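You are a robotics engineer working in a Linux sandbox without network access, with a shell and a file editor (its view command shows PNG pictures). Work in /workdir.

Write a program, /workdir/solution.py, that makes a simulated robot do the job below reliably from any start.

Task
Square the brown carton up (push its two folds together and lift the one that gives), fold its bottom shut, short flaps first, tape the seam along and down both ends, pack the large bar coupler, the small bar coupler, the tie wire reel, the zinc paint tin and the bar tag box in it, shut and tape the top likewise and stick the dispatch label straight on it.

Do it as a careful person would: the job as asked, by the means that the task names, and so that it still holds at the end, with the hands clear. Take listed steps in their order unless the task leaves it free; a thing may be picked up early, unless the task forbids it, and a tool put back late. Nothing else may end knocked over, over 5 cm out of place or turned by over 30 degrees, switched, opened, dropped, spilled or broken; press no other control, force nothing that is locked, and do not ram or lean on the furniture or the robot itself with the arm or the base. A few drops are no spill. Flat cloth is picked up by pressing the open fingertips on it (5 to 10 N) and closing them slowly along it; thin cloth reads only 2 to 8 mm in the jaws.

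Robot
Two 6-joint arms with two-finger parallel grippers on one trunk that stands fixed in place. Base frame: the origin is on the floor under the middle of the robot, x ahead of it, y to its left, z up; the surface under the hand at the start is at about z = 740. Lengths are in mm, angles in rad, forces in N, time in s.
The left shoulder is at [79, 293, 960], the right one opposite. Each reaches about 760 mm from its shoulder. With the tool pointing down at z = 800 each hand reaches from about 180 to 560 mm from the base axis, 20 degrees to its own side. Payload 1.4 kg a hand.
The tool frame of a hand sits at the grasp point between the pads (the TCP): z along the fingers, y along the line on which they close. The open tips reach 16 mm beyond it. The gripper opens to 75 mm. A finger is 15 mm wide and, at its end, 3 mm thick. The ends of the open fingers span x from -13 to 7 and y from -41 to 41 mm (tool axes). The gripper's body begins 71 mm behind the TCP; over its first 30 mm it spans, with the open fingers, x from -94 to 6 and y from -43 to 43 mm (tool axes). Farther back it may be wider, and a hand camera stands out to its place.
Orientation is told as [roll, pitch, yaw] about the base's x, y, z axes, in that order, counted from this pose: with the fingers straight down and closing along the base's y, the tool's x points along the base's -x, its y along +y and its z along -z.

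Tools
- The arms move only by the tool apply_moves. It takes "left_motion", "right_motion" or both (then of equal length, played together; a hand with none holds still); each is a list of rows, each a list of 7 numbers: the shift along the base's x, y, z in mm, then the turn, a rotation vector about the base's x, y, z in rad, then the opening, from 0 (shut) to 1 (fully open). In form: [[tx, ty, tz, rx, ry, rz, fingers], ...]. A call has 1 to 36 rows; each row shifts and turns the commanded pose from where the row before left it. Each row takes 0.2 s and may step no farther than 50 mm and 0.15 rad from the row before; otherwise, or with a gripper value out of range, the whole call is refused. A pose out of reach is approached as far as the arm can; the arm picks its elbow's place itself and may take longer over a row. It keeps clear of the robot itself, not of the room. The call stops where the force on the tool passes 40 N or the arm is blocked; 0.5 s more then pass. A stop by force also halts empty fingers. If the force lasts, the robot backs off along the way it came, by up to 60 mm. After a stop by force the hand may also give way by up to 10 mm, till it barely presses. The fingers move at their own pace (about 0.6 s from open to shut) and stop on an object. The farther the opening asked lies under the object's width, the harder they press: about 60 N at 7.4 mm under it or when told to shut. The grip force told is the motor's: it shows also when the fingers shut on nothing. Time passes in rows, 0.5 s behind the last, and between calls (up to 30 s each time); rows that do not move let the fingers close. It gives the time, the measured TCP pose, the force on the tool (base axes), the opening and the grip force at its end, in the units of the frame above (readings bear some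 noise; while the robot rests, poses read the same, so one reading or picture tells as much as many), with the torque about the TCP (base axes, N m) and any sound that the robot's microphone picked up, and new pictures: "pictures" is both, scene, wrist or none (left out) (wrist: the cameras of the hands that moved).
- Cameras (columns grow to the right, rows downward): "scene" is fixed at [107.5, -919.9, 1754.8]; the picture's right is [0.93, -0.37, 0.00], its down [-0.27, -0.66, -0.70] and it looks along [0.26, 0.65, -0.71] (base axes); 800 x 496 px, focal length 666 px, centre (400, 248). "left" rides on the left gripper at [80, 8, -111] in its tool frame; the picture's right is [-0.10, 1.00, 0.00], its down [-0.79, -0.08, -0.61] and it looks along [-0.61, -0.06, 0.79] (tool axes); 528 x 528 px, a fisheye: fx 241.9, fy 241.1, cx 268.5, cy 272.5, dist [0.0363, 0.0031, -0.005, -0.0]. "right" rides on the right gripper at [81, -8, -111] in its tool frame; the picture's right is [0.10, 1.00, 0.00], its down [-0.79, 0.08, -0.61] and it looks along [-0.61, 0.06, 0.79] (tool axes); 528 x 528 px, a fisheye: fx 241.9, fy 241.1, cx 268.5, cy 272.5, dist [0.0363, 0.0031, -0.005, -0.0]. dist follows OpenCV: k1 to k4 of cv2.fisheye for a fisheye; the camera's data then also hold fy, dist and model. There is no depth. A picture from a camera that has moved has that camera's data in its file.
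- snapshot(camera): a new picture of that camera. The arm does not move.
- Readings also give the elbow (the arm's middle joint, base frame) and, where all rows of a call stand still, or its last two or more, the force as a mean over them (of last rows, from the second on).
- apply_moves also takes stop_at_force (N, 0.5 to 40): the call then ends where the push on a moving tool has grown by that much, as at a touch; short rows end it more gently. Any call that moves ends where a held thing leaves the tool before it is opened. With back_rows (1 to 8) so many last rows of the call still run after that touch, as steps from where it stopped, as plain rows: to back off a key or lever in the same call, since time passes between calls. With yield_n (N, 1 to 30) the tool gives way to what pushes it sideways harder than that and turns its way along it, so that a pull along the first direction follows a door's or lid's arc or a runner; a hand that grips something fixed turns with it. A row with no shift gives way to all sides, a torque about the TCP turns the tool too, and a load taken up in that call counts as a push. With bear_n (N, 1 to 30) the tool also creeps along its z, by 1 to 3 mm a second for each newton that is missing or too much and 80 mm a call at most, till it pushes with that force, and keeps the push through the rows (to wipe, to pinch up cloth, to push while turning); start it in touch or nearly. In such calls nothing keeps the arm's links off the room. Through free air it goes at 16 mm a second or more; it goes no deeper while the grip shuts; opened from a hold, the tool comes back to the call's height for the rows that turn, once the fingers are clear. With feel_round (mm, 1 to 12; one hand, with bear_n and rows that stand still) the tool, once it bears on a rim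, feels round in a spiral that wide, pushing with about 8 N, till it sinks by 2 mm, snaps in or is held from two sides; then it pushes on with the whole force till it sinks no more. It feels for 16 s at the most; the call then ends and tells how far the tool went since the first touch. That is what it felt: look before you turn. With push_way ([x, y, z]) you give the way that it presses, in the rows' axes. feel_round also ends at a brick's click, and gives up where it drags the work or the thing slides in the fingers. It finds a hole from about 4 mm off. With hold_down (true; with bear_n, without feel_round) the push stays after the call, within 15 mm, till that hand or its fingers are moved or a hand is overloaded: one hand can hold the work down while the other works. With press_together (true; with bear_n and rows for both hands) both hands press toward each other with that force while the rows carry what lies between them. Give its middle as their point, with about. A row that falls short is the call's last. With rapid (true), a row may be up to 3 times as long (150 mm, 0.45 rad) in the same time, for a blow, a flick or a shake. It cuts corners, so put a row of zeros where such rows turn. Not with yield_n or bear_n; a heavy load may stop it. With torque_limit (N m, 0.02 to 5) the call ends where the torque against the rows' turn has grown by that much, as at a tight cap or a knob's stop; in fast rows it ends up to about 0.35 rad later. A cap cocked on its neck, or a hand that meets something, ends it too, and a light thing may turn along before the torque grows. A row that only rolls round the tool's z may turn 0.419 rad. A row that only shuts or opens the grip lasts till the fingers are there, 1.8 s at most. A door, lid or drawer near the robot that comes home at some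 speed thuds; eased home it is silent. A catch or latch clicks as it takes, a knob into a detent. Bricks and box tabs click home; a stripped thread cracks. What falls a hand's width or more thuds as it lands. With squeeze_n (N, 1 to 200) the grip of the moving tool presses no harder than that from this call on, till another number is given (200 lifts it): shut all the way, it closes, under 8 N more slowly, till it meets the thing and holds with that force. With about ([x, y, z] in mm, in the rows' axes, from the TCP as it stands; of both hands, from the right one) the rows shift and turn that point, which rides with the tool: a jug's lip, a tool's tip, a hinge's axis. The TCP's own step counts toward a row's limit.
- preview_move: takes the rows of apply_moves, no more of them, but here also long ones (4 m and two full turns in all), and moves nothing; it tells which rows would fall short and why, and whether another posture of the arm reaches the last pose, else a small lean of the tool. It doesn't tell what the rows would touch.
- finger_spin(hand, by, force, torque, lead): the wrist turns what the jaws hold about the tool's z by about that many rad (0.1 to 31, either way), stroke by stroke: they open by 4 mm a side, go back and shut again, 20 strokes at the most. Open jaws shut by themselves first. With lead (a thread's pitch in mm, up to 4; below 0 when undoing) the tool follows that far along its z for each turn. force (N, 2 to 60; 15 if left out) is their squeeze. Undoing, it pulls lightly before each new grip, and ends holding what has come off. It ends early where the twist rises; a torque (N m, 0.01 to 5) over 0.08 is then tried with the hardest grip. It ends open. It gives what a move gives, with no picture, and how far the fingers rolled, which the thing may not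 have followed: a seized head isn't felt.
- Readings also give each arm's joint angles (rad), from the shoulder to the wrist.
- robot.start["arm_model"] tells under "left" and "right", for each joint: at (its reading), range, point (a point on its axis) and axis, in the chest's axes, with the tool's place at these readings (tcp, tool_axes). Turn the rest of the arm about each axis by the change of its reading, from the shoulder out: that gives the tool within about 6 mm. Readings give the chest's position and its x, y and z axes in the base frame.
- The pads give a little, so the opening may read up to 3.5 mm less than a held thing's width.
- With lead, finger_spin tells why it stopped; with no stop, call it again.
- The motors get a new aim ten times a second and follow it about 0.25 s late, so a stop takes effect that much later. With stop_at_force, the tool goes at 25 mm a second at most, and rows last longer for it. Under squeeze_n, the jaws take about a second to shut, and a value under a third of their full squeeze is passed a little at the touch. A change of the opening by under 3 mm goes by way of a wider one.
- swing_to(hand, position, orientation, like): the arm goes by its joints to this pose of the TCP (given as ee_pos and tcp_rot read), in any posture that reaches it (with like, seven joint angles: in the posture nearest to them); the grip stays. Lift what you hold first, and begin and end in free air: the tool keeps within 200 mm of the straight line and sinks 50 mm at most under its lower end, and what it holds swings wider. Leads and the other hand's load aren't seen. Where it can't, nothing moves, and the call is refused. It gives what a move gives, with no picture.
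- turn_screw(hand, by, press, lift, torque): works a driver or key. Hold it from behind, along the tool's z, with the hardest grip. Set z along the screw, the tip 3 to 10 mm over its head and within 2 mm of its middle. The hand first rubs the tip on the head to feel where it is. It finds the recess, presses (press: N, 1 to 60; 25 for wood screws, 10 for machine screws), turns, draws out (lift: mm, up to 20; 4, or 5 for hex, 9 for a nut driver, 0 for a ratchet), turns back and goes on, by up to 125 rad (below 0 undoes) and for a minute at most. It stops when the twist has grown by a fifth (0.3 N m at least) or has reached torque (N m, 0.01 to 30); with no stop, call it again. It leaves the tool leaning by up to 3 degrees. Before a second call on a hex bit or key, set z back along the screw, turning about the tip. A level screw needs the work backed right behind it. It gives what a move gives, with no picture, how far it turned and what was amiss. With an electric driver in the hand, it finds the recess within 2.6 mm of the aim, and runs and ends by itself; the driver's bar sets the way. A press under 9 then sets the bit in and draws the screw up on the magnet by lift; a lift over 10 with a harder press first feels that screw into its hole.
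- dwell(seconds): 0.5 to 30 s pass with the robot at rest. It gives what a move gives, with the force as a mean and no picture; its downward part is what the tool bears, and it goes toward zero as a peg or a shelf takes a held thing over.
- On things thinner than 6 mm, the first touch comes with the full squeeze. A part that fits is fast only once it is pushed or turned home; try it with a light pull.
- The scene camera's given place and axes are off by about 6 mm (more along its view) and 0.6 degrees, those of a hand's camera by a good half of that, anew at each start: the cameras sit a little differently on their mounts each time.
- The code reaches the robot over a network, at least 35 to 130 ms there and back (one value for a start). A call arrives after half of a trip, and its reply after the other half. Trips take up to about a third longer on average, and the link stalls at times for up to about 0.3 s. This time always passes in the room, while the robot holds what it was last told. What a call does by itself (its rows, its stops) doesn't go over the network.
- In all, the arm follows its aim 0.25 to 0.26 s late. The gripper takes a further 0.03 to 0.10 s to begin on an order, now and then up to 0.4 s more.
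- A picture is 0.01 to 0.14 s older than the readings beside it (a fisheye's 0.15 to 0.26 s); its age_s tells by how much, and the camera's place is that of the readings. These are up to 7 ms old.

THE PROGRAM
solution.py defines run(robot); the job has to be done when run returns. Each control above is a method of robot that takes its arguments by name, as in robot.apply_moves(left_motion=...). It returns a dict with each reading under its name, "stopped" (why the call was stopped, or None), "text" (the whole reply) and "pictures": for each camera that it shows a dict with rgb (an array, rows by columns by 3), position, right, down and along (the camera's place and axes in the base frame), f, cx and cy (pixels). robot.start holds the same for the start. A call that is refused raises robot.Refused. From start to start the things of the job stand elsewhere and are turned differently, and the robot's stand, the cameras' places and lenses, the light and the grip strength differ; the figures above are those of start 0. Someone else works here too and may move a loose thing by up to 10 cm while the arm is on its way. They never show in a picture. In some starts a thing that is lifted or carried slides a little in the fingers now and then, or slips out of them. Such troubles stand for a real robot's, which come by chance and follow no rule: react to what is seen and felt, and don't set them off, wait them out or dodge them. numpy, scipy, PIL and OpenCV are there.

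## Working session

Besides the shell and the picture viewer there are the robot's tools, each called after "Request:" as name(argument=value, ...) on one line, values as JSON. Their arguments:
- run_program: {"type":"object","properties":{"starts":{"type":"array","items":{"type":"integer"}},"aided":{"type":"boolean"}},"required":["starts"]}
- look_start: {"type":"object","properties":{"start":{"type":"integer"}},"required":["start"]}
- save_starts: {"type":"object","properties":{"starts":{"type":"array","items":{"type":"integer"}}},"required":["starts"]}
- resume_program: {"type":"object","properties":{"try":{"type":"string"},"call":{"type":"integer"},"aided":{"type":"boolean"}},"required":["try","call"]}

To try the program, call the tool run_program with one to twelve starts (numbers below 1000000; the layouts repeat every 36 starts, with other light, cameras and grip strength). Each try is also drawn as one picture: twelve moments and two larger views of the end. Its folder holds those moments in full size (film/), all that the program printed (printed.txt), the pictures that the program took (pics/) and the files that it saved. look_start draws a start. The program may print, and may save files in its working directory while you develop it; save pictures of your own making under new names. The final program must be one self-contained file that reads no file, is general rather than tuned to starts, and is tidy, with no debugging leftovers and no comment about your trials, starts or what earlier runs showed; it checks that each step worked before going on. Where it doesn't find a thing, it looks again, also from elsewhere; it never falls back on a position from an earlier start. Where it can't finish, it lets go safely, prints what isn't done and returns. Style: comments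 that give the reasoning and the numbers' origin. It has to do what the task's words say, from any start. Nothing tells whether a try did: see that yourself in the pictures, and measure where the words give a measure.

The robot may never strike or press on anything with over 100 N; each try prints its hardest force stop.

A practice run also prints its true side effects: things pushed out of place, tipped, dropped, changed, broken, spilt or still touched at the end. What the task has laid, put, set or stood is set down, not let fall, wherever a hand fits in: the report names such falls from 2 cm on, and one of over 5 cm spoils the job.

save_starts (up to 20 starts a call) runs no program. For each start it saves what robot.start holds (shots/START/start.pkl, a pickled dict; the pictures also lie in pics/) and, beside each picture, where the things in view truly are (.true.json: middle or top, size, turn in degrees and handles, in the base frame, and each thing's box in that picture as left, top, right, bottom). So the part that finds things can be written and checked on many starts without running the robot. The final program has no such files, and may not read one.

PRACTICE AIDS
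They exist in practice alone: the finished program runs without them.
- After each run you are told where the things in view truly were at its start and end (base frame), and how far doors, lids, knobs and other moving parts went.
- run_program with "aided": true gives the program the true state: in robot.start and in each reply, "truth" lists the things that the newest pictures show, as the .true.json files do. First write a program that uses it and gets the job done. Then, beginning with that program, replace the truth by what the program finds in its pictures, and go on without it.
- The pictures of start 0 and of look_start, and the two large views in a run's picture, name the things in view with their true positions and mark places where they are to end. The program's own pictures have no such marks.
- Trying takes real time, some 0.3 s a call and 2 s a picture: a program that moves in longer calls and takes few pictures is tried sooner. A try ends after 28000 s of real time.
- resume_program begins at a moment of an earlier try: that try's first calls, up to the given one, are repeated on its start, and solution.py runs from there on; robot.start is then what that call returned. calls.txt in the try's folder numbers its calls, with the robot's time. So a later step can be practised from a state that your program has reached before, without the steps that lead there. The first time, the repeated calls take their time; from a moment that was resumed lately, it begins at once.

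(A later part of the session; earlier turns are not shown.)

```bash
cd /workdir; cat src/66_tape.py
```

```text
# ---------------------------------------------------------------------------------------------
# Taping
# ---------------------------------------------------------------------------------------------

# The gun is held across its handle, 50 mm ahead of its middle, with the tool's x to the nose.
GUN_IN_HAND = Frame(vec(-50, 0, -7), rx(180))
# The roller's way, counted from the middle of the seam: the corners begin and end, the tape ends.
CORNER_RADIUS = ROLLER_RADIUS + 6
CORNER_IN = LENGTH / 2 + CARD - 6
CORNER_OUT = CORNER_IN + CORNER_RADIUS * math.pi / 2
TAPE_END = CORNER_OUT + 39  # nearly half way down, where the tape from the other mouth ends
HOLD_DOWN = 16.0  # pressed on the bench with this, the carton does not slide away from the roller


def on_seam(carton, held, way, slope, push=0.0, off=0.0):
    """The gun's roller so far along its way from right to left. At a `slope` of 90 degrees the
    gun's nose points down, at 0 to the right."""
    level = np.clip(way, -CORNER_IN, CORNER_IN)
    bend = np.clip((way - level) / CORNER_RADIUS, -math.pi / 2, math.pi / 2)
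    surface = carton.frame.child((0, level, LONG_RIM + CARD / 2 - 6), about(0, -bend))
    return Aim(surface(0, way - level - bend * CORNER_RADIUS, CORNER_RADIUS + off),
               carton.frame.axes @ pointing(0, 0, slope - 90) @ rx(180) @ held.axes.T,
               force=-push * surface.axes[:, 2], at=held.world(ROLLER))


def taping_way(carton, held):
    """Up the right end and on to the top, along the seam, down the left end, and away until the
    tape parts, 100 mm from where it sticks. It sticks from some 4 N on. The roller is lifted round
    the corners, where the long flaps' ends would catch it."""
    def high(*rows):
        return [on_seam(carton, held, *row) for row in rows]

    def low(*rows):
        """With the hand between the robot's beam below and the left arm above. At over 22
        degrees the blade would scrape the left wall."""
        rises = [880 - on_seam(carton, held, way, 0).point[2] for way, *_ in rows]
        return [on_seam(carton, held, way, np.clip(rise / 3, -12, 22), *rest)
                for rise, (way, *rest) in zip(rises, rows)]
    top, side = CORNER_IN - 8, CORNER_OUT + 4
    corner = [(top, 0), *[(way, 0, 5) for way in np.linspace(top + 5, side - 3, 6)], (side, 0, 4)]
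    return (high((-TAPE_END, 106, 0, 40), (-TAPE_END, 106, 0, 6)),
            high((-TAPE_END, 106), (-TAPE_END, 106, 5), (-side + 3, 106, 5),
                 *[(-way, np.interp(way, (top, side), (95, 106)), 0, 5) for way, *_ in corner[::-1]]),
            high((-top, 95), (-top, 95, 5), (-70, 87, 5)),
            high((0, 50, 5), (50, 15, 5)) + low((top - 10, 5)),
            low((top + 2, 5), *corner),
            low((side,), (side, 5), (TAPE_END, 5), (TAPE_END,), (TAPE_END - 10, 0, 35)),
            high((CORNER_OUT + 15, 30, 0, 70), (CORNER_OUT - 6, 45, 0, 92)))


def on_both_flaps(carton, along, dip, angle, above=0.0):
    """The left hand's open fingertips on both long flaps, 68 mm from their creases."""
    return Aim(carton.frame(0, along, LONG_RIM + 7 + 68 * cos(angle) + above),
               pointing(carton.yaw - 90, dip), min(WIDTH + CARD - 136 * sin(angle), FULL_GAP),
               -np.interp(angle, (45, 85, 90), (0, 8, HOLD_DOWN)) * UP)


def shutting_way(carton, along, dip):
    return [on_both_flaps(carton, along, dip, 45, 40),
            *[on_both_flaps(carton, along, dip, angle) for angle in range(45, 91, 5)]]


def steadying_way(carton, across, along, heading, dip, roll):
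    """The left fingertips press the carton on the bench, so that it does not give way."""
    aim = Aim(carton.frame(across, along, LONG_RIM + 5), pointing(heading, dip, roll))
    return [aim.shifted(30 * UP), aim, aim.but(force=-HOLD_DOWN * UP)]


STEADYING_CHOICES = list(itertools.product((-30, 0, 30), (-20, 10, 40), range(-70, -19, 10),
                                           range(25, 66, 10), range(-60, 121, 30)))


def swung(gun, angle):
    """The gun after its handle has been pushed round. It turns about the far rim of its hub."""
    middle = gun.frame.world(LIES[gun.lie] @ vec(140, 26, 0))
    place = middle + rz(angle) @ (gun.frame.origin - middle)
    return replace(gun, x=place[0], y=place[1], yaw=gun.yaw + angle)


def at_gun(gun, held=GUN_IN_HAND, gap=48.0):
    return Aim(gun.frame(*GUN_CENTRE), gun.frame.axes @ held.axes.T, gap, at=held.world(GUN_CENTRE))


def gun_way(gun, skew):
    """The wrist cannot roll far enough to face the handle squarely. So the open fingers come
    down astride it at a `skew`, and swing it round by that much."""
    grip = at_gun(swung(gun, skew))
    astride = grip.shifted(gun.frame(50, 0, 0) - swung(gun, skew).frame(50, 0, 0)).but(gap=FULL_GAP)
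    return [astride.shifted(70 * UP), astride.shifted(35 * UP), astride, grip, grip.shifted(45 * UP)]


SKEWS = [(skew,) for skew in range(-40, 61, 2)]
AT_GUN = {"ignore": (GUN,), "touch": ("bench",)}


def handy(rig, gun):
    """Whether the right hand can take the gun there in the grip for taping."""
    return rig.rate(rig.right, [gun_way(gun, *skew) for skew in SKEWS], beside=False, **AT_GUN).max() > 7


def handy_places(rig, gun):
    """Places to the right of the carton where the gun can be taken without a skew."""
    places = [replace(gun, x=x, y=y, yaw=yaw) for x in range(180, 520, 30)
              for y in range(-720, -300, 30) for yaw in (-120, -90, 45, 60, 75, 90)]
    points = np.array([np.vstack([prism.hull()[::5] for prism in place.prisms()]) for place in places])
    room = np.min([shape.distance(points).min(1) for shape in rig.obstacles((GUN,))], 0)
    places = [place for place in itertools.compress(places, room > 25)
              if rig.bench.distance(place.frame.world(vec((-40, 0, 0), (200, 0, 0)))).max() < -15]
    if not places:
        raise Setback("there is no place to lay the gun")
    room = rig.rate(rig.right, [gun_way(place, 0) for place in places], beside=False, **AT_GUN)
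    merits = room - [apart(gun, place) / 40 + abs(wrap(gun.yaw - place.yaw)) / 30 for place in places]
    return [places[i] for i in np.argsort(-merits)[:40]]


def move_gun(rig, places):
    """Take the gun by its handle at whatever slant the hand can, and lay it at one of the places."""
    right = rig.right

    def held(spin, pitch):
        axes = rz(spin) @ ry(pitch) @ rx(180)
        # Spun round, the fingers have their broad side toward the roll, and must keep further off.
        return Frame(-vec(50 - spin / 12 - abs(pitch) / 5, 0, 0) @ axes - vec(0, 0, 5), axes.T)

    def way(_, grip, place):
        return [at_gun(gun, held(*grip)).shifted(z * UP)
                for gun in (rig.things[GUN], place) for z in (60, 35, 0)]

    grips = itertools.product((0, 180), range(-50, 51, 10))
    grip, place = line_up(rig, partial(locate, rig, GUN), way, list(itertools.product(grips, places)),
                          [right], lambda grip, place: (abs(grip[1]) + places.index(place)) / 8,
                          **AT_GUN)[right]
    print("  move gun", grip, I([place.x, place.y, place.yaw]))  # DEV
    aims = way(right, grip, place)
    take(rig, right, GUN, SIZES[GUN][1], held(*grip), aims[1:3], aims[1])
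    rig.travel({right: aims[4].but(gap=0)}, pace=0.5)
    put(rig, right, place, aims[4:], aims[3:4])


def fetch_gun(rig):
    right = rig.right

    def way(_, skew):
        return gun_way(rig.things[GUN], skew)

    if not handy(rig, rig.things[GUN]):
        move_gun(rig, handy_places(rig, rig.things[GUN]))
    skew, = line_up(rig, partial(locate, rig, GUN), way, SKEWS, [right], lambda skew: 2 * abs(skew),
                    least=4, **AT_GUN)[right]
    print("  gun", skew)  # DEV
    aims = way(right, skew)
    take(rig, right, GUN, SIZES[GUN][1], GUN_IN_HAND, aims[1:-1], aims[-1])


def turn_gun_over(rig):
    """The gun has been picked up from its back. Above the goods, the left hand takes the end of
    the handle, and rolls it over while the right hand lets go."""
    left, right = rig.arms
    gun, place = replace(right.load.thing, lie=FLAT), vec(400, 170, 1010)
    grip = Aim(place, pointing(25, 0, -25), at=GUN_IN_HAND(50, 0, 0))
    ends = [Aim(place, pointing(-65, 65, roll), at=vec(-3, 0, 90)) for roll in (-90, 0, 90)]
    rig.travel({right: grip, left: ends[0].back(70).but(gap=50)}, pace=0.6)
    rig.settle(left, right)
    rig.move({left: [ends[0].but(gap=50)]}, 45)
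    hand_on(rig, right, gun, Frame(vec(-3, 0, 40), ry(-90)))
    rig.move({left: ends[:1], right: [grip.back(60).but(gap=50)]}, 45)
    rig.move({left: ends[1:]})
    rig.settle(left, right)
    peek("right", "left")  # DEV
    rig.move({right: [grip.but(gap=50)]}, 45)
    hand_on(rig, left, gun, GUN_IN_HAND)
    rig.move({right: [grip], left: [ends[-1].back(70).but(gap=50)]}, 45)


def hand_on(rig, giver, gun, held):
    taker = rig.other(giver)
    rig.grasp(taker, gun, SIZES[GUN][1], held)
    giver.load = None
    rig.move({giver: [giver.aim], taker: [taker.aim]})  # the weight passes over
    rig.grip(giver, 50)


def check_gun(rig):
    """See by its roll of tape how the gun lies in the hand: it may slide or tilt on the pads."""
    right, load = rig.right, rig.right.load

    def slid(x):
        return Frame(vec(x[0], 0, x[1]), ry(x[2])).child(load.frame.origin, load.frame.axes)
    result = fit(look(rig, "right"),
                 lambda x: load.thing.prisms(right.tool.child(slid(x).origin, slid(x).axes))[1:2],
                 (8, 4, 3), 14, spacing=6)
    print("  in hand", result.x, result.support)  # DEV
    if result.support < 0.5:
        return_gun(rig)
        raise Setback("the gun has turned in the fingers")
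    right.load = replace(load, frame=slid(result.x))


def lay_gun(rig, place):
    """Lay the gun down from the grip for taping, and with the open fingers swing it into place."""
    right = rig.right
    skew, = rig.best(right, partial(gun_way, place), SKEWS, lambda skew: 2 * abs(skew), **AT_GUN)
    above, _, astride, grip, lifted = gun_way(place, skew)
    laid = at_gun(swung(place, skew), right.load.frame)
    play = np.clip(skew, -10, 10) * place.frame.axes[:, 1]  # of the handle between the fingers
    rig.travel({right: lifted.but(gap=0)}, pace=0.6)
    put(rig, right, place, [lifted, laid], [grip, astride.shifted(play).but(gap=grip.gap), astride, above])


def return_gun(rig):
    right, home = rig.right, rig.gun_home
    if not right.load and rig.things[GUN].lie != FLAT:
        fetch_gun(rig)
    if right.load:
        if right.load.thing.lie != FLAT:
            turn_gun_over(rig)
        lay_gun(rig, home if handy(rig, home) else handy_places(rig, home)[0])
    if rig.things[GUN] != home:
        move_gun(rig, [home])
    gun = locate(rig, GUN, look(rig, "right", "scene"))
    print("  gun back", I([apart(gun, home), gun.yaw - home.yaw]))  # DEV
    if apart(gun, home) > 38 or abs(wrap(gun.yaw - home.yaw)) > 22:
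        raise Setback("the gun is not back in its place")


def roll(rig, aims):
    """Lead the roller through the aims while the left hand takes up half of its sideways push."""
    left, right = rig.arms
    rig.move({right: aims, left: [left.aim.but(force=-HOLD_DOWN * UP - aim.force * (0.5, 0.5, 0))
                                  for aim in aims]}, 30)
    if not aims[-1].force.any():
        rig.settle(right)
    if norm(right.lag) > 15:
        raise Setback("the roller has left its way")
    print("  roller", I(rig.carton.frame.local(right.tool(*right.aim.at))))  # DEV


def check_tape(rig):
    """Look for tape, which is twice as warm in colour as card, on the seam and both ends."""
    frame, views = rig.carton.frame, look(rig, "scene")
    for where, normal, spots in (
            ("right end", -frame.axes[:, 1], [(0, -LENGTH / 2 - CARD, z) for z in (22, 32, 42)]),
            ("left end", frame.axes[:, 1], [(0, LENGTH / 2 + CARD, z) for z in (22, 32, 42)]),
            ("seam", UP, [(x, y, LONG_RIM + 2) for x in (-8, 8) for y in range(-112, 113, 14)])):
        spots = frame.world(np.array(spots))
        for _ in range(4):
            good = [view for view in views if view.sees(spots).all()
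                    and (unit(view.frame.origin - spots) @ normal).min() > 0.3]
            if any((view.colours(view.project(spots)[None])[..., 0] > 0.76).all() for view in good):
                break
            views = look_afresh(rig, spots.mean(0), normal)
        else:
            raise Setback(f"there is no tape on the {where}")


def run_gun(rig):
    """Hold the long flaps shut and run the gun over the seam and both ends."""
    left, right = rig.arms
    crease_long_flaps(rig)
    if not right.load:
        put_right(rig, folding=False)
        fetch_gun(rig)
    if right.load.thing.lie != FLAT:
        turn_gun_over(rig)
    rig.travel({right: taping_way(rig.carton, right.load.frame)[0][0]}, pace=0.6)
    chosen = line_up(rig, partial(locate_carton, rig),
                     lambda _, *choice: shutting_way(rig.carton, *choice), FLATTENING_CHOICES, [left],
                     flattening_cost, ignore=("carton",))[left]
    print("  shut", chosen)  # DEV
    check_gun(rig)
    rig.move({left: shutting_way(rig.carton, *chosen)[:1]})
    rig.settle(left, within=2.5)
    rig.maybe = rig.carton, replace(rig.carton, upper=SHUT)
    rig.move({left: shutting_way(rig.carton, *chosen)}, 50)
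    carton = rig.note(rig.maybe[1])
    *first, middle, corner, end, away = taping_way(carton, right.load.frame)
    steady = rig.best(left, partial(steadying_way, carton), STEADYING_CHOICES,
                      lambda across, along, *_: (abs(across) - along) / 8, least=-10,
                      touch=("carton",), beside=[middle[-1], corner[4], end[2], end[-1]])
    print("  steady", steady)  # DEV
    for part in first:
        roll(rig, part)
    rig.move({left: [left.aim.eased(), left.aim.eased().shifted(60 * UP)]})
    rig.travel({left: PARKED["left"]})
    rig.move({right: middle}, 45)
    rig.travel({left: steadying_way(carton, *steady)[0]}, berth=12)
    rig.move({left: steadying_way(carton, *steady)}, 50)
    for part in (corner, end):
        roll(rig, part)
    rig.move({left: steadying_way(carton, *steady)[::-1]})
    rig.travel({left: PARKED["left"]}, berth=12)
    rig.move({right: away}, 60)


def tape(rig):
    if not rig.tape_laid:
        run_gun(rig)
        rig.tape_laid = True
    return_gun(rig)
    rig.tape_laid = False
    check_tape(rig)
```

```bash
cd /workdir; cat src/68_pack.py; cat dev/dry.py dev/stubs.py
```

```text
# ---------------------------------------------------------------------------------------------
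# Packing
# ---------------------------------------------------------------------------------------------

# Between the upright flaps the hand has little room, and the left end must stay free for the short
# flap there to be bent down. This layout leaves the most room by the shapes of hand and goods.
# For each good: the turn of the grip (see at_good) and the choice for `stowing`.
SLOTS = {LARGE: (90, vec(-14, -97, 0, 91, 36, -2, 3, 8)),
         SMALL: (0, vec(35, 24, 0, 91, -4, -15, -12, -8)),
         REEL: (0, vec(50, -43, 0, 129, 20, -10, -10, 2)),
         TIN: (0, vec(-20, -50, 0, 89, 18, -2, 4, 10)),
         TAGS: (0, vec(-19, 13, 0, 90, -9, 0, 1, 16))}
# Heights and tilts on the way in: high up, the wrist cannot bend far enough to point straight down.
SHAFT = (215, 20), (170, 10), (120, 0), (45, 0)


def grip_width(good, turn):
    return good.size[0 if turn > 45 else 1]


def at_good(good, turn, pitch, lean=0.0, play=20.0):
    """The open fingers around a good, their tips 5 mm above its foot. At a `turn` of 0 they close
    across it, at 90 on its ends. `pitch` tilts the hand alone, `lean` the good with it."""
    width, height = grip_width(good, turn), good.size[2]
    return Aim(vec(good.x, good.y, good.foot + (height * cos(lean) + width * abs(sin(lean))) / 2),
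               rz(good.yaw + turn) @ rx(lean) @ ry(pitch) @ DOWNWARD, min(width + play, FULL_GAP),
               at=vec(-2.5, 0, TIP[2] - min(height / 2 - 5, 15) / cos(pitch)))


def fetching_way(good, turn, pitch, spin=0.0):
    aim = at_good(good.changed((0, 0, spin)), turn, pitch)
    shaft = [(80, 0)] if good.foot < FLOOR else SHAFT[:-1]
    return [raised(aim, *each) for each in (*shaft, (good.size[2] + 3, 0), (0, 0))]


def raised(aim, z, tilt):
    return aim.shifted(z * UP).but(axes=ry(-tilt) @ aim.axes)


def spins(good):
    """The turns about the upright after which a good looks the same."""
    return [(spin,) for spin in range(0, 360, 15 if good.round else 180)]


def all_grips(good):
    both = good.name in (LARGE, SMALL) and good.lie == FLAT
    return itertools.product((0, 90) if both else (0,), range(-48, 37, 12))


def fetching_room(rig, arm, goods, grip, gone=()):
    """For each of these places of a good, the room that the hand has to take or leave it there."""
    ways = [fetching_way(good, *grip, *spin)[::2] for good in goods for spin in spins(good)]
    return rig.rate(arm, ways, ignore=(goods[0].name, "carton lower", *gone), touch=("bench",),
                    beside=False).reshape(len(goods), -1).max(1)


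def best_room(rig, arm, good, gone=()):
    return max(fetching_room(rig, arm, [good], grip, gone)[0] for grip in all_grips(good))


def fetch(rig, arm, name, grip):
    def way(_, spin):
        return fetching_way(rig.things[name], *grip, spin)

    park(rig, rig.other(arm))
    spin, = line_up(rig, partial(locate, rig, name), way, spins(rig.things[name]), [arm], least=-3,
                    ignore=(name, "carton lower"), touch=("bench",))[arm]
    good, aims = rig.things[name], way(arm, spin)
    held = Frame(aims[-1].at, aims[-1].axes.T @ rz(good.yaw + spin))
    take(rig, arm, name, grip_width(good, grip[0]), held, aims[1:], *aims[-3::-1])


def free_places(rig, good):
    """Places on the bench for a good, with room for the fingers around it."""
    points = np.array(list(itertools.product(range(180, 600, 20), range(-160, 500, 20), [BENCH + 15])))
    room = np.min([shape.distance(points) for shape in rig.obstacles((good.name,))], 0)
    return [replace(good, x=x, y=y, foot=BENCH)
            for x, y, _ in points[(room > 58) & (rig.bench.distance(points) < -50)]]


def leave(rig, arm):
    """Set the held good down on the bench, as near as there is room."""
    held = arm.load.frame

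    def way(place):
        aim = Aim(place.frame.origin, place.frame.axes @ held.axes.T, min(arm.gap + 20, FULL_GAP),
                  at=held.origin)
        return [aim.shifted(80 * UP), aim.shifted(35 * UP), aim]

    places = [(replace(place, yaw=yaw),) for place in free_places(rig, arm.load.thing)[::3]
              for yaw in range(0, 360, 30)]
    place, = rig.best(arm, way, places, lambda place: norm(place.frame.origin - arm.aim.point) / 20,
                      touch=("bench",))
    rig.travel({arm: way(place)[0].but(gap=0)}, pace=0.7)
    put(rig, arm, place, way(place), way(place)[:1])


def shift(rig, arm, places, merits):
    """Move a good to the best of the places that the hand can. It returns whether it could."""
    good, options = rig.things[places[0].name], []
    for grip in all_grips(good):
        here = fetching_room(rig, arm, [good], grip)[0]
        if here > 2:
            room = np.minimum(here, fetching_room(rig, arm, places, grip))
            scores = np.where(room > 2, room + merits - abs(grip[1]) / 12 - grip[0] / 45, -np.inf)
            options.append((scores.max(), scores.argmax(), grip))
    score, index, grip = max(options, default=(-np.inf, 0, 0))
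    if score == -np.inf:
        return False
    print("  shift", good.name, grip, I([places[index].x, places[index].y, places[index].yaw, score]))  # DEV
    fetch(rig, arm, good.name, grip)
    way = partial(fetching_way, places[index], *grip)
    aims = way(*rig.best(arm, way, spins(good), least=-5, touch=("bench",)))
    rig.travel({arm: aims[0].but(gap=0)}, pace=0.7)
    put(rig, arm, places[index], aims, aims[:1])
    return True


def make_room(rig, room, *wanted):
    """Put goods aside, away from the carton and from the `wanted` places of things, for as long as
    they keep room(goods taken as gone) below zero."""
    for _ in GOODS:
        if room(()) >= 0 or room([good.name for good in rig.loose]) < room(()) + 1:
            return
        zone = [prism for thing in (rig.carton, *wanted) for prism in thing.prisms()]

        def distance(good):
            return min(prism.distance(good.frame.origin) for prism in zone)

        good = max(rig.loose, key=lambda good: room((good.name,)) - distance(good) / 100)
        places = sorted((place for place in free_places(rig, good)
                         if place.y > 110 and distance(place) > 100), key=partial(apart, good))
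        places = [place.changed((0, 0, turn)) for place in places[:60:2]
                  for turn in (0, -45, 45, 90)[:1 if good.round else 4]]
        if not (places and shift(rig, rig.left, places, vec(*[-apart(good, p) / 20 for p in places]))):
            raise Setback(f"the {good.name} is in the way")


def stowing(carton, good, choice):
    """The good in its place, and the ways down and up again. It comes down a little beside its
    place, where there is more room, and goes the rest just above the floor."""
    x, y, z, heading, pitch, lean, *beside = choice
    turn, (x, y, _) = SLOTS[good.name][0] * (good.lie == FLAT), carton.ground(x, y, 0)
    good = replace(good, x=x, y=y, yaw=carton.yaw + heading - turn, foot=FLOOR + z)
    aim, step = at_good(good, turn, pitch, lean, play=8), carton.ground.axes @ vec(*beside, 0)
    shaft = [raised(aim.shifted(step), max(high - z, 45), tilt) for high, tilt in SHAFT]
    return (good, [*shaft, aim.shifted(step + 6 * UP), aim.shifted(4 * UP), aim],
            [aim.shifted(33 * UP), *shaft[::-1]])


def plan_stowing(rig, good):
    """Suit a good's slot to where the carton and the other goods are: the best of many random
    choices are kept, and new ones drawn around them. If a fallen good has taken the slot, this one
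    goes on top of that."""
    carton, right = rig.carton, rig.right
    others = [shape for shape in rig.obstacles(("carton lower", "carton upper"))
              if shape.distance(carton.frame.origin) < 150]
    rules = {"touch": ("bench",), "beside": False}

    def rooms(choices):
        goods, downs, ups = zip(*[stowing(carton, good, choice) for choice in choices])
        hulls = np.array([each.prisms()[0].hull() for each in goods])
        steps = np.array([down[-3].point - down[-1].point for down in downs])
        # Brushing something sideways does no harm, coming down on it does.
        return np.min([
            rig.rate(right, [down[:5] for down in downs], ignore=("carton lower", *GOODS), **rules),
            rig.rate(right, [[down[-3], down[-1], up[0]] for down, up in zip(downs, ups)],
                     ignore=("carton lower",), **rules) + 5,
            flap_room(carton, hulls) - 2,
            *[shape.distance(hulls).min(1) + 6 for shape in others],
            *[shape.distance(hulls + steps[:, None]).min(1) for shape in others]], 0)

    for level in sorted({0, *[each.foot + each.size[2] - FLOOR for each in rig.packed]}):
        slot = SLOTS[good.name][1] + np.r_[level * UP, [0] * 5]
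        best = [(-np.inf, -np.inf, slot)]
        for width in (0, *np.geomspace(1.5, 0.2, 7)):
            choices = np.array([best[i % len(best)][2] for i in range(60 if width else 1)])
            choices += rig.random.normal(0, width * vec(3, 3, 0, 7, 3, 3, 4, 4), choices.shape)
            room = rooms(choices)
            merits = (np.minimum(room, 8) + 0.3 * room
                      - np.abs(choices - slot) @ vec(0.4, 0.4, 0, 0.02, 0.1, 0.1, 0, 0))
            best = sorted(best + list(zip(merits, room, choices)), key=lambda each: -each[0])[:5]
        print("  stow", good.name, I(best[0][:2]), I(best[0][2]))  # DEV
        if best[0][1] > -4:
            return best[0][2]
    raise Setback(f"there is no room for the {good.name} in the carton")


def flap_room(carton, hulls):
    """How far goods keep from where the left flap swings."""
    return norm(carton.flap("left", 0).local(hulls)[..., ::2]).min(-1) - FLAP


def pass_on(rig, arm, name, grips):
    """Lay a good where the right hand can take it with one of the grips."""
    make_room(rig, lambda gone: best_room(rig, arm, rig.things[name], gone) - 2.5)
    spot = Thing(name, 360, 90, 0)  # the middle of what both hands reach from above
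    for berth in (0, 75, 115):
        make_room(rig, lambda gone: min([apart(spot, good) - berth for good in rig.loose
                                         if good.name not in (name, *gone)] + [1]), spot)
        good = rig.things[name]
        places = [replace(place, yaw=yaw)
                  for place in sorted(free_places(rig, good), key=partial(apart, spot))[:40]
                  for yaw in range(0, 180, 180 if good.round else 15)]
        for grip in grips:
            room = fetching_room(rig, rig.right, places, grip)
            some = np.argsort(-room.round(), kind="stable")[:min((room > 9).sum(), 20 if good.round else 120)]
            if len(some) and shift(rig, arm, [places[i] for i in some], room[some]):
                return
    raise Setback(f"the {name} cannot be passed to the right hand")


def take_up(rig, name):
    """Take a good into the right hand, in the grip that its slot calls for."""
    turn, pitch = SLOTS[name][0] * (rig.things[name].lie == FLAT), SLOTS[name][1][4]
    # Held by its ends, a coupler may be set down on the next of its six flats.
    grips = [(turn, pitch - 60), (turn, pitch)][turn == 0:]
    for _ in range(3):
        good = rig.things[name]
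        room = [fetching_room(rig, rig.right, [good], grip)[0] for grip in grips]
        if max(room) > 4:
            break
        inside = good in rig.packed and best_room(rig, rig.right, good) > 2
        pass_on(rig, rig.right if inside or good.y < -60 else rig.left, name, grips)
    fetch(rig, rig.right, name, grips[np.argmax(np.minimum(room, 10))])


def stays(rig, good):
    """A good that has fallen into the carton stays there, unless it is in the way and can be had."""
    return (apart(good, stowing(rig.carton, good, SLOTS[good.name][1])[0]) < 12
            or all(best_room(rig, arm, good) < 4 for arm in rig.arms))


def pack(rig, name):
    right = rig.right
    if not right.load:
        if rig.things[name] in rig.packed and (rig.attempt > 2 or stays(rig, rig.things[name])):
            return
        put_right(rig)
        take_up(rig, name)
    good = right.load.thing
    line_up(rig, partial(locate_carton, rig),
            lambda _: [stowing(rig.carton, good, SLOTS[name][1])[1][0].but(gap=0)], [()], [right])
    put(rig, right, *stowing(rig.carton, good, plan_stowing(rig, good)))
    # The hand has felt it arrive. Where the camera sees it, too, that tells its place better.
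    merit, seen = search(rig, look(rig, "right"), rig.things[name], 15)
    if merit > 0.05:
        rig.note(seen)
# dry run of the steps on the stored layouts, perception stubbed out:  dry.py first last layouts...
exec(open('/workdir/dev/off.py').read())
look=lambda rig,*c:[]
def locate_carton(rig,views,*g): return rig.carton
def locate(rig,name,*a,**k): return rig.things[name]
def unfold(rig,hold,h):
    rig.move({a:[hold[a](11,0,11)] for a in rig.arms});return 11
if os.path.exists('/workdir/dev/stubs.py'): exec(open('/workdir/dev/stubs.py').read())
if __name__=='__main__':
  for n in sys.argv[3:] or range(36):
    rig=checkpoint(n,int(sys.argv[1])) if '_' in str(n) else layout(int(n));o=[];t0=time.time()
    for name,step in STEPS[int(sys.argv[1]):int(sys.argv[2])+1]:
        try: step(rig);c=rig.carton;o.append(f"{rig.robot.last['time_s']:.0f}s")
        except Setback as e: o.append(f"{name} FAILS {e} "+' '.join(f'{x.name}:{x.lineno}' for x in traceback.extract_tb(e.__traceback__)[1:4]));break
    c=rig.carton;print(n,*o,I([c.x,c.y,c.yaw]),'cpu %.0f'%(time.time()-t0),flush=True)
peek=lambda *a:None
_g=Rig.grasp
def _g2(s,arm,thing,width,*a,**k):
    s.grip=lambda arm,gap,**o:(setattr(arm,'gap',width),setattr(arm,'aim',arm.aim.but(gap=0)));_g(s,arm,thing,width,*a,**k);del s.grip
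Rig.grasp=_g2
check_gun=check_tape=lambda rig:None
Arm.lag=property(lambda s:ZERO)
search=lambda *a:(-1,None);TRUTH['inside top']=dict(centre=0,yaw=0)
fit_label=lambda views,frame,*a:frame
```

```bash
cd /workdir; cat src/60_square.py src/62_turn.py
```

```text
# ---------------------------------------------------------------------------------------------
# Squaring the carton up
# ---------------------------------------------------------------------------------------------

def at_fold(carton, arm, along, pitch, corner=None, raised=0.0, push=0.0):
    """The shut fingertips in the groove of the left or the right fold of the lying carton.

    Between the two folds lies a crease that stays on the bench. The right fold rises about it
    as the corner opens; the left one can be `raised` about it."""
    corner = carton.corner if corner is None else corner
    crease = carton.ground.child((along, WIDTH / 2 * cos(carton.corner) - LENGTH / 2, 0))
    left = crease(0, LENGTH * cos(raised) - 1, LENGTH * sin(raised))
    right = crease(0, 3 - WIDTH * cos(corner), CARD + WIDTH * sin(corner))
    # Leaning by 33 degrees, the fingers meet the card with the very edge of their tips.
    lean = -33 - 0.6 * raised if arm.side > 0 else 33 + 0.1 * corner
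    return Aim(left if arm.side > 0 else right, crease.axes @ rx(lean) @ ry(-pitch) @ DOWNWARD,
               force=arm.side * push * unit(right - left))


FOLD_CHOICES = list(itertools.product((-24, -12, 0, 12, 24), (0, 5, 10, 15, 20, 28)))
AT_CARTON = {"ignore": ("carton",), "touch": ("bench",), "beside": False}


def squaring_way(carton, arm, along, pitch):
    """The poses of squaring in outline, to judge the room by."""
    hold = partial(at_fold, carton, arm, along, pitch)
    beside = hold().shifted(carton.ground.axes @ vec(0, 11 * arm.side, 0))
    return [beside.shifted(55 * UP), beside, hold(push=15), hold(45, push=6), hold(90, 0, 5),
            hold(90, 50, 2), hold(78).shifted(carton.ground.axes @ vec(0, 60 * arm.side, 30))][:7 - (arm.side > 0)]


def squaring_room(rig, carton, arm, ignore=()):
    ways = [squaring_way(carton, arm, along, pitch) for along, pitch in FOLD_CHOICES
            if pitch in (10, 20)]
    return rig.rate(arm, ways, **{**AT_CARTON, "ignore": ("carton", *ignore)}).max()


def room_around(rig, carton, ignore=()):
    """How far the carton keeps from the other things."""
    points = np.vstack([prism.hull() for prism in carton.prisms()])
    return min(min(shape.distance(points).min(),
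                   min(prism.distance(shape.frame.origin) for prism in carton.prisms()))
               for shape in rig.obstacles(("carton", *ignore, *[good.name for good in rig.packed])))


def slide_flat(rig):
    """If the hands cannot get at both folds, take the flat carton by its side edges and slide it
    to the nearest place where they can. It returns whether that was needed."""
    def workable(carton, room):
        return all(squaring_room(rig, carton, arm, GOODS) > room for arm in rig.arms[::-1])

    def on_the_way(change, share):
        return rig.carton.changed(share * vec(*change))

    if workable(rig.carton, 8):
        return False
    changes = sorted(itertools.product(range(-120, 181, 20), range(-60, 181, 15), range(-40, 56, 5)),
                     key=lambda change: norm(change * vec(1, 1, 2)))
    tight = min(room_around(rig, rig.carton, GOODS), 12) - 4
    change = next((change for change in changes
                   if abs(on_the_way(change, 1).yaw) < 25
                   and rig.bench.distance(on_the_way(change, 1).ground.origin) < -110
                   and all(room_around(rig, on_the_way(change, s), GOODS) > tight for s in (1, 0.6, 0.3))
                   and workable(on_the_way(change, 1), 14)), None)
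    if change is None:
        raise Setback("there is no place where both hands reach the folds")
    goal = on_the_way(change, 1)
    print("  slide", change)  # DEV

    def hold(carton, arm, along, lean, pitch, roll, out=0):
        return Aim(carton.ground(along, arm.side * ((LENGTH + WIDTH) / 2 + 2 + out), 4),
                   carton.ground.axes @ rx(-lean * arm.side) @ ry(-pitch) @ DOWNWARD
                   @ rz(-arm.side * roll))

    def way(arm, *choice):
        beside = hold(rig.carton, arm, *choice, 10)
        return [beside.shifted(60 * UP), beside, hold(goal, arm, *choice, 8)]

    choices = list(itertools.product(range(-120, 121, 24), (4, 15), (0, 15, 30, 45),
                                     (-70, -50, 0, 45, 90)))
    make_room(rig, lambda gone: min(
        room_around(rig, goal, gone) - 5,
        rig.rate(rig.left, [way(rig.left, *choice) for choice in choices],
                 **{**AT_CARTON, "ignore": ("carton", *gone)}).max() - 3), goal)
    chosen = line_up(rig, partial(locate_carton, rig), way, choices, rig.arms,
                     lambda along, lean, pitch, roll: abs(along) / 12 - lean / 3
                     + (pitch + abs(roll)) / 20, **AT_CARTON)
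    rig.move({arm: way(arm, *chosen[arm])[:2] for arm in rig.arms})
    ways = {arm: [] for arm in rig.arms}
    change = goal.x - rig.carton.x, goal.y - rig.carton.y, goal.yaw - rig.carton.yaw
    # 4 N hold it well, and are less than half of what would make it buckle.
    for share, push in ((0, 0), (0, 4), (0.5, 4), (1, 4), (1, 0)):
        aims = {arm: hold(on_the_way(change, share), arm, *chosen[arm]) for arm in rig.arms}
        for arm, aim in aims.items():
            ways[arm].append(aim.but(force=push * unit(aims[rig.other(arm)].point - aim.point)))
    rig.move(ways, 45)
    rig.note(goal)
    rig.move({arm: way(arm, *chosen[arm])[1::-1] for arm in rig.arms})
    locate_carton(rig, look(rig, "left", "right"))
    return True


def unfold(rig, hold, height):
    """Push the folds of the flat carton together and lift the right one until it gives.
    The folds are 7 mm thick, so the tips take their heights from a touch of the bench."""
    left, right = rig.arms
    outward = {arm: rig.carton.ground.axes[:, 1] * arm.side for arm in rig.arms}

    def level(arm, out, z, force=ZERO):
        return hold[arm]().but(point=vec(*(hold[arm]().point + out * outward[arm])[:2], z),
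                               force=force)

    rig.move({arm: [level(arm, 11, BENCH + 55), level(arm, 11, BENCH + 8)] for arm in rig.arms})
    rig.move({arm: [level(arm, 11, BENCH + 2), level(arm, 11, BENCH + 2, -3 * UP)]
              for arm in rig.arms}, 25)
    floor = {arm: arm.tool(*TIP)[2] for arm in rig.arms}
    z = floor[right] + height
    for out in (11, 8, 5):
        rig.move({left: [level(left, out - 2, floor[left], -UP)], right: [level(right, out, z)]}, 25)
        z += floor[right] + height - right.tool(*TIP)[2]
    for push, lift in ((3, 0), (6, 0), (6, 25), (9, 25), (12, 25), (15, 25), (18, 25), (21, 25)):
        rig.move({left: [level(left, 0, floor[left], -push * outward[left] - 3 * UP)] * 4,
                  right: [level(right, 0, z + lift,
                                -push * outward[right] + (lift > 0) * (0.5 - 0.075 * push) * UP)]},
                 25)
        if -right.lag @ outward[right] - left.lag @ outward[left] > 25:
            raise Setback("a fingertip slipped off its fold")
        if right.tool(*TIP)[2] > floor[right] + height + 16:
            return
    raise Setback("the fold does not give")


def opened(carton, corner):
    """The lying carton at another corner angle, with its lower wall where it was."""
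    x, y, _ = carton.ground(0, WIDTH / 2 * (cos(carton.corner) - cos(corner)), 0)
    return replace(carton, x=x, y=y, corner=corner)


def square_up(rig):
    """Open the flat carton, and bend its corners past square so that they stay near it."""
    for _ in range(3):
        if rig.carton.corner > 8 or not slide_flat(rig):
            break
    make_room(rig, lambda gone: squaring_room(rig, rig.carton, rig.left, gone) - 5)
    chosen = line_up(rig, partial(locate_carton, rig),
                     lambda arm, *choice: squaring_way(rig.carton, arm, *choice), FOLD_CHOICES,
                     rig.arms, lambda along, pitch: abs(along) / 6 + abs(pitch - 8) / 1.5,
                     **AT_CARTON)
    carton = rig.carton
    hold = {arm: partial(at_fold, carton, arm, *chosen[arm]) for arm in rig.arms}
    if carton.corner < 8:
        unfold(rig, hold, (7.5, 6.0, 9.0)[rig.attempt % 3])
    else:
        rig.move({arm: [*squaring_way(carton, arm, *chosen[arm])[:2], hold[arm]()] for arm in rig.arms})
    corners = np.linspace(max(carton.corner, 11), 90, 12)[1:]
    rig.maybe = [opened(carton, corner) for corner in (27, 55, 79)]
    rig.move({arm: [hold[arm](c, 0, np.interp(c, (11, 35, 60, 90), (11, 6, 4, 2.5))) for c in corners]
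              for arm in rig.arms}, 45)
    # Let go now, the corners would spring back to 27 degrees; bent to their end at 135 they rest
    # near 80. Raising the left fold does that without the carton leaning over the things.
    angles = [*np.linspace(0, 47, 11), *np.linspace(42, 1, 8)]
    inward = -carton.ground.axes[:, 1]
    rig.move({rig.right: [hold[rig.right](90).but(force=-7.5 * UP)],
              rig.left: [hold[rig.left](90, a).but(force=(2.2 - a / 50) * inward
                                                   + (0 < i < 11) * (1.5 - a / 100) * UP)
                         for i, a in enumerate(angles)]}, 75)
    fold = hold[rig.right](78)
    rig.move({rig.left: [hold[rig.left]().shifted(35 * UP - 12 * inward)],
              rig.right: [fold, fold.shifted(25 * UP + 20 * inward),
                          fold.shifted(35 * UP + 60 * inward)]}, 45)
    rig.note(opened(carton, 79))
    locate_carton(rig, look(rig, "left", "right"), opened(carton, 35))
    if rig.carton.corner < 68:
        raise Setback(f"the corners sprang back to {rig.carton.corner:.0f} degrees")
# ---------------------------------------------------------------------------------------------
# Carrying and turning the carton
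# ---------------------------------------------------------------------------------------------

HANG = 60.0  # so far above its centre of gravity the carton hangs, between two fingertips


def tipped(carton):
    """The carton after a quarter turn away from the robot."""
    if carton.lying:
        return replace(carton, lying=False)
    return replace(carton, lying=True, corner=180 - carton.corner,
                   upper=carton.lower, lower=carton.upper)


def pivot(carton, arm, offset):
    """The point of an end wall that lies by `offset` from the centre of gravity. Shutting the
    flaps at one mouth moves that centre by 14 mm toward the other."""
    wall = carton.wall(arm.name)
    shift = 14 * (carton.lower == SHUT) - 14 * (carton.upper == SHUT)
    # A little toward the sharp corners, the tips press the carton square instead of flat.
    aside = 0.45 * (90 - carton.corner)
    return wall.world(vec(CARD / 2 + 2, aside, shift) + (offset @ wall.axes) * (0, 1, 1))


def carrying_way(carton, goal, arm, first, second, dip, roll):
    """Take the carton by its ends, lift it and set it down as `goal`. Taken on the side that is to
    come up, it swings round by its own weight. `first` and `second` are the fingers' headings."""
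    outward = [arm.side * each.ground.axes[:, 1] for each in (carton, goal)]
    tips = carton.lying != goal.lying
    hang = HANG if tips else 18  # with the flaps folded in, there is no card higher up
    start = pivot(carton, arm, hang * (-carton.ground.axes[:, 0] if tips else UP))
    take = Aim(start, pointing(carton.yaw - arm.side * first, dip, roll))
    put = Aim(pivot(goal, arm, hang * UP), pointing(goal.yaw - arm.side * second, dip, roll))
    high = BENCH + math.hypot(tips * (start[2] - BENCH), put.point[2] - BENCH) + 15
    return [take.shifted(30 * outward[0]), take, take.shifted((15 + 15 * tips) * UP),
            put.shifted((high - put.point[2]) * UP), put, put.shifted(30 * outward[1])]


def carrying_choices(carton, goal, arm):
    """Those with which nothing but a corner of the tips touches the wall."""
    def clear(each, heading, dip, roll):
        axes, normal = pointing(each.yaw - arm.side * heading, dip, roll), each.wall(arm.name).axes[:, 0]
        return headroom(axes, normal) > 6 and -normal @ axes[:, 2] < cos(12)
    headings = range(30, 111, 10)
    return [(first, second, dip, roll) for dip in (5, 15, 25, 35) for roll in range(-180, 180, 30)
            for second in headings if clear(goal, second, dip, roll)
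            for first in headings if abs(first - second) < 35 and clear(carton, first, dip, roll)]


def carry(rig, place, tip):
    """Bring the carton to a place (x, y, yaw), with or without a quarter turn."""
    def there(carton):
        return replace(carton, x=place[0], y=place[1], yaw=place[2])

    def goal():
        return replace(there(tipped(rig.carton) if tip else rig.carton), corner=90)

    def way(arm, *choice):
        return carrying_way(rig.carton, goal(), arm, *choice)

    def room(gone):
        ways = [way(rig.left, *choice) for choice in carrying_choices(rig.carton, goal(), rig.left)[::5]]
        return min(room_around(rig, goal(), gone) - berth_for_goods(goal()),
                   rig.rate(rig.left, ways, ignore=("carton", *gone), beside=False).max() - 4)

    make_room(rig, room, goal())
    chosen = line_up(rig, partial(locate_carton, rig), way,
                     lambda arm: carrying_choices(rig.carton, goal(), arm), rig.arms,
                     lambda first, second, dip, roll: (abs(first - 75) + abs(second - 75) + dip) / 8,
                     ignore=("carton", *[good.name for good in rig.packed]), beside=False)
    print("  carry", chosen.values())  # DEV
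    ways = {arm: way(arm, *chosen[arm]) for arm in rig.arms}
    rig.move({arm: ways[arm][:1] for arm in rig.arms})
    rig.settle(*rig.arms, within=3)
    # The carton weighs 1.1 N, and a tip slides on card at about half of what it presses with.
    weight = 1.1 + sum(WEIGHTS[good.name] for good in rig.packed)
    held = {arm: [aim.but(force=(3.5 + 1.35 * weight) * unit(facing.point - aim.point) + weight / 2 * UP)
                  for aim, facing in zip(ways[arm], ways[rig.other(arm)])] for arm in rig.arms}
    rig.maybe = there(rig.carton), goal()
    rig.move({arm: [ways[arm][1], held[arm][1]] for arm in rig.arms}, 35)
    rig.move({arm: held[arm][2:4] for arm in rig.arms}, 50)
    rig.move({arm: [held[arm][4], *ways[arm][4:]] for arm in rig.arms}, 30)
    rig.note(goal())
    locate_carton(rig, look(rig, "left", "right"), rig.maybe[0])


def berth_for_goods(carton):
    """Where the carton stays for packing, a hand must still fit in beside it."""
    return 30 if not carton.lying and carton.lower == SHUT else 10


def workable(rig, carton, room, folding=True):
    """Whether the hands have so much room to fold and tape the carton where it stands."""
    carton, taper = replace(carton, corner=90, upper=OPEN), copy.copy(rig.right)
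    taper.load, depths = Thing(GUN, 0, 0, 0).taken(GUN_IN_HAND), {"left": 155, "right": 135}
    tasks = [(taper, [sum(taping_way(carton, GUN_IN_HAND), [])])]
    if folding:
        tasks += [(rig.left, [long_flap_way(carton, side, dip, 79 - 15 * carton.taped)[::2]
                              for dip in (-6, 6, 18)]) for side in SIDES[2:]]
        tasks += [(arm, [short_flap_way(carton, depths, arm, *choice)[::3]])
                  for arm, choice in zip(rig.arms, ((85, 30, 82), (60, 22, 15)))]
    return all(rig.rate(arm, ways, ignore=("carton", GUN, *GOODS), beside=False).max() > room
               for arm, ways in tasks)


def work_place(rig, carton):
    """Where the carton, lying or standing as given, is best worked on. By the arms' ranges that is
    a little to the right of the middle, and further out for the lower work on its top."""
    wish = replace(carton, x=440 + 20 * (berth_for_goods(carton) > 10), y=-137, yaw=6, corner=90)
    changes = sorted(itertools.product(range(-45, 46, 15), range(-40, 41, 8), (-4, 0, 4)),
                     key=lambda change: norm(change * vec(0.5, 1, 4)))
    for room in (10, 2):
        found = []
        for change in changes:
            place, cost = wish.changed(change), norm(change * vec(0.5, 1, 4))
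            if found and cost > min(found)[0]:
                break
            if (room_around(rig, place, GOODS) > room + 3
                    and rig.bench.distance(place.ground.origin) < -WIDTH / 2 - 25):
                cost += 22 * (room_around(rig, place, (FEEDER,)) < berth_for_goods(place))
                if (not found or cost < min(found)[0]) and (place.lying or workable(rig, place, room)):
                    found.append((cost, place.x, place.y, place.yaw))
        if found:
            print("  place", room, I(min(found)))  # DEV
            return min(found)[1:]
    raise Setback("there is no place where both hands can work on the carton")


def tip_over(rig):
    carry(rig, work_place(rig, tipped(rig.carton)), True)


def put_right(rig, folding=True):
    """Bring the carton back if it has been pushed out of the hands' range."""
    if not workable(rig, rig.carton, 0, folding):
        carry(rig, work_place(rig, rig.carton), False)


def stand_up(rig):
    if rig.carton.lying and rig.carton.corner < 60:
        square_up(rig)
    if rig.carton.lying:
        tip_over(rig)
    if rig.carton.lying:
        raise Setback("the carton fell back")


def turn_over(rig):
    """Two quarter turns bring the taped bottom down."""
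    for _ in range(2):
        if rig.carton.lying or rig.carton.upper == SHUT:
            tip_over(rig)
    if rig.carton.lying or rig.carton.lower != SHUT:
        raise Setback("the carton fell back")
```

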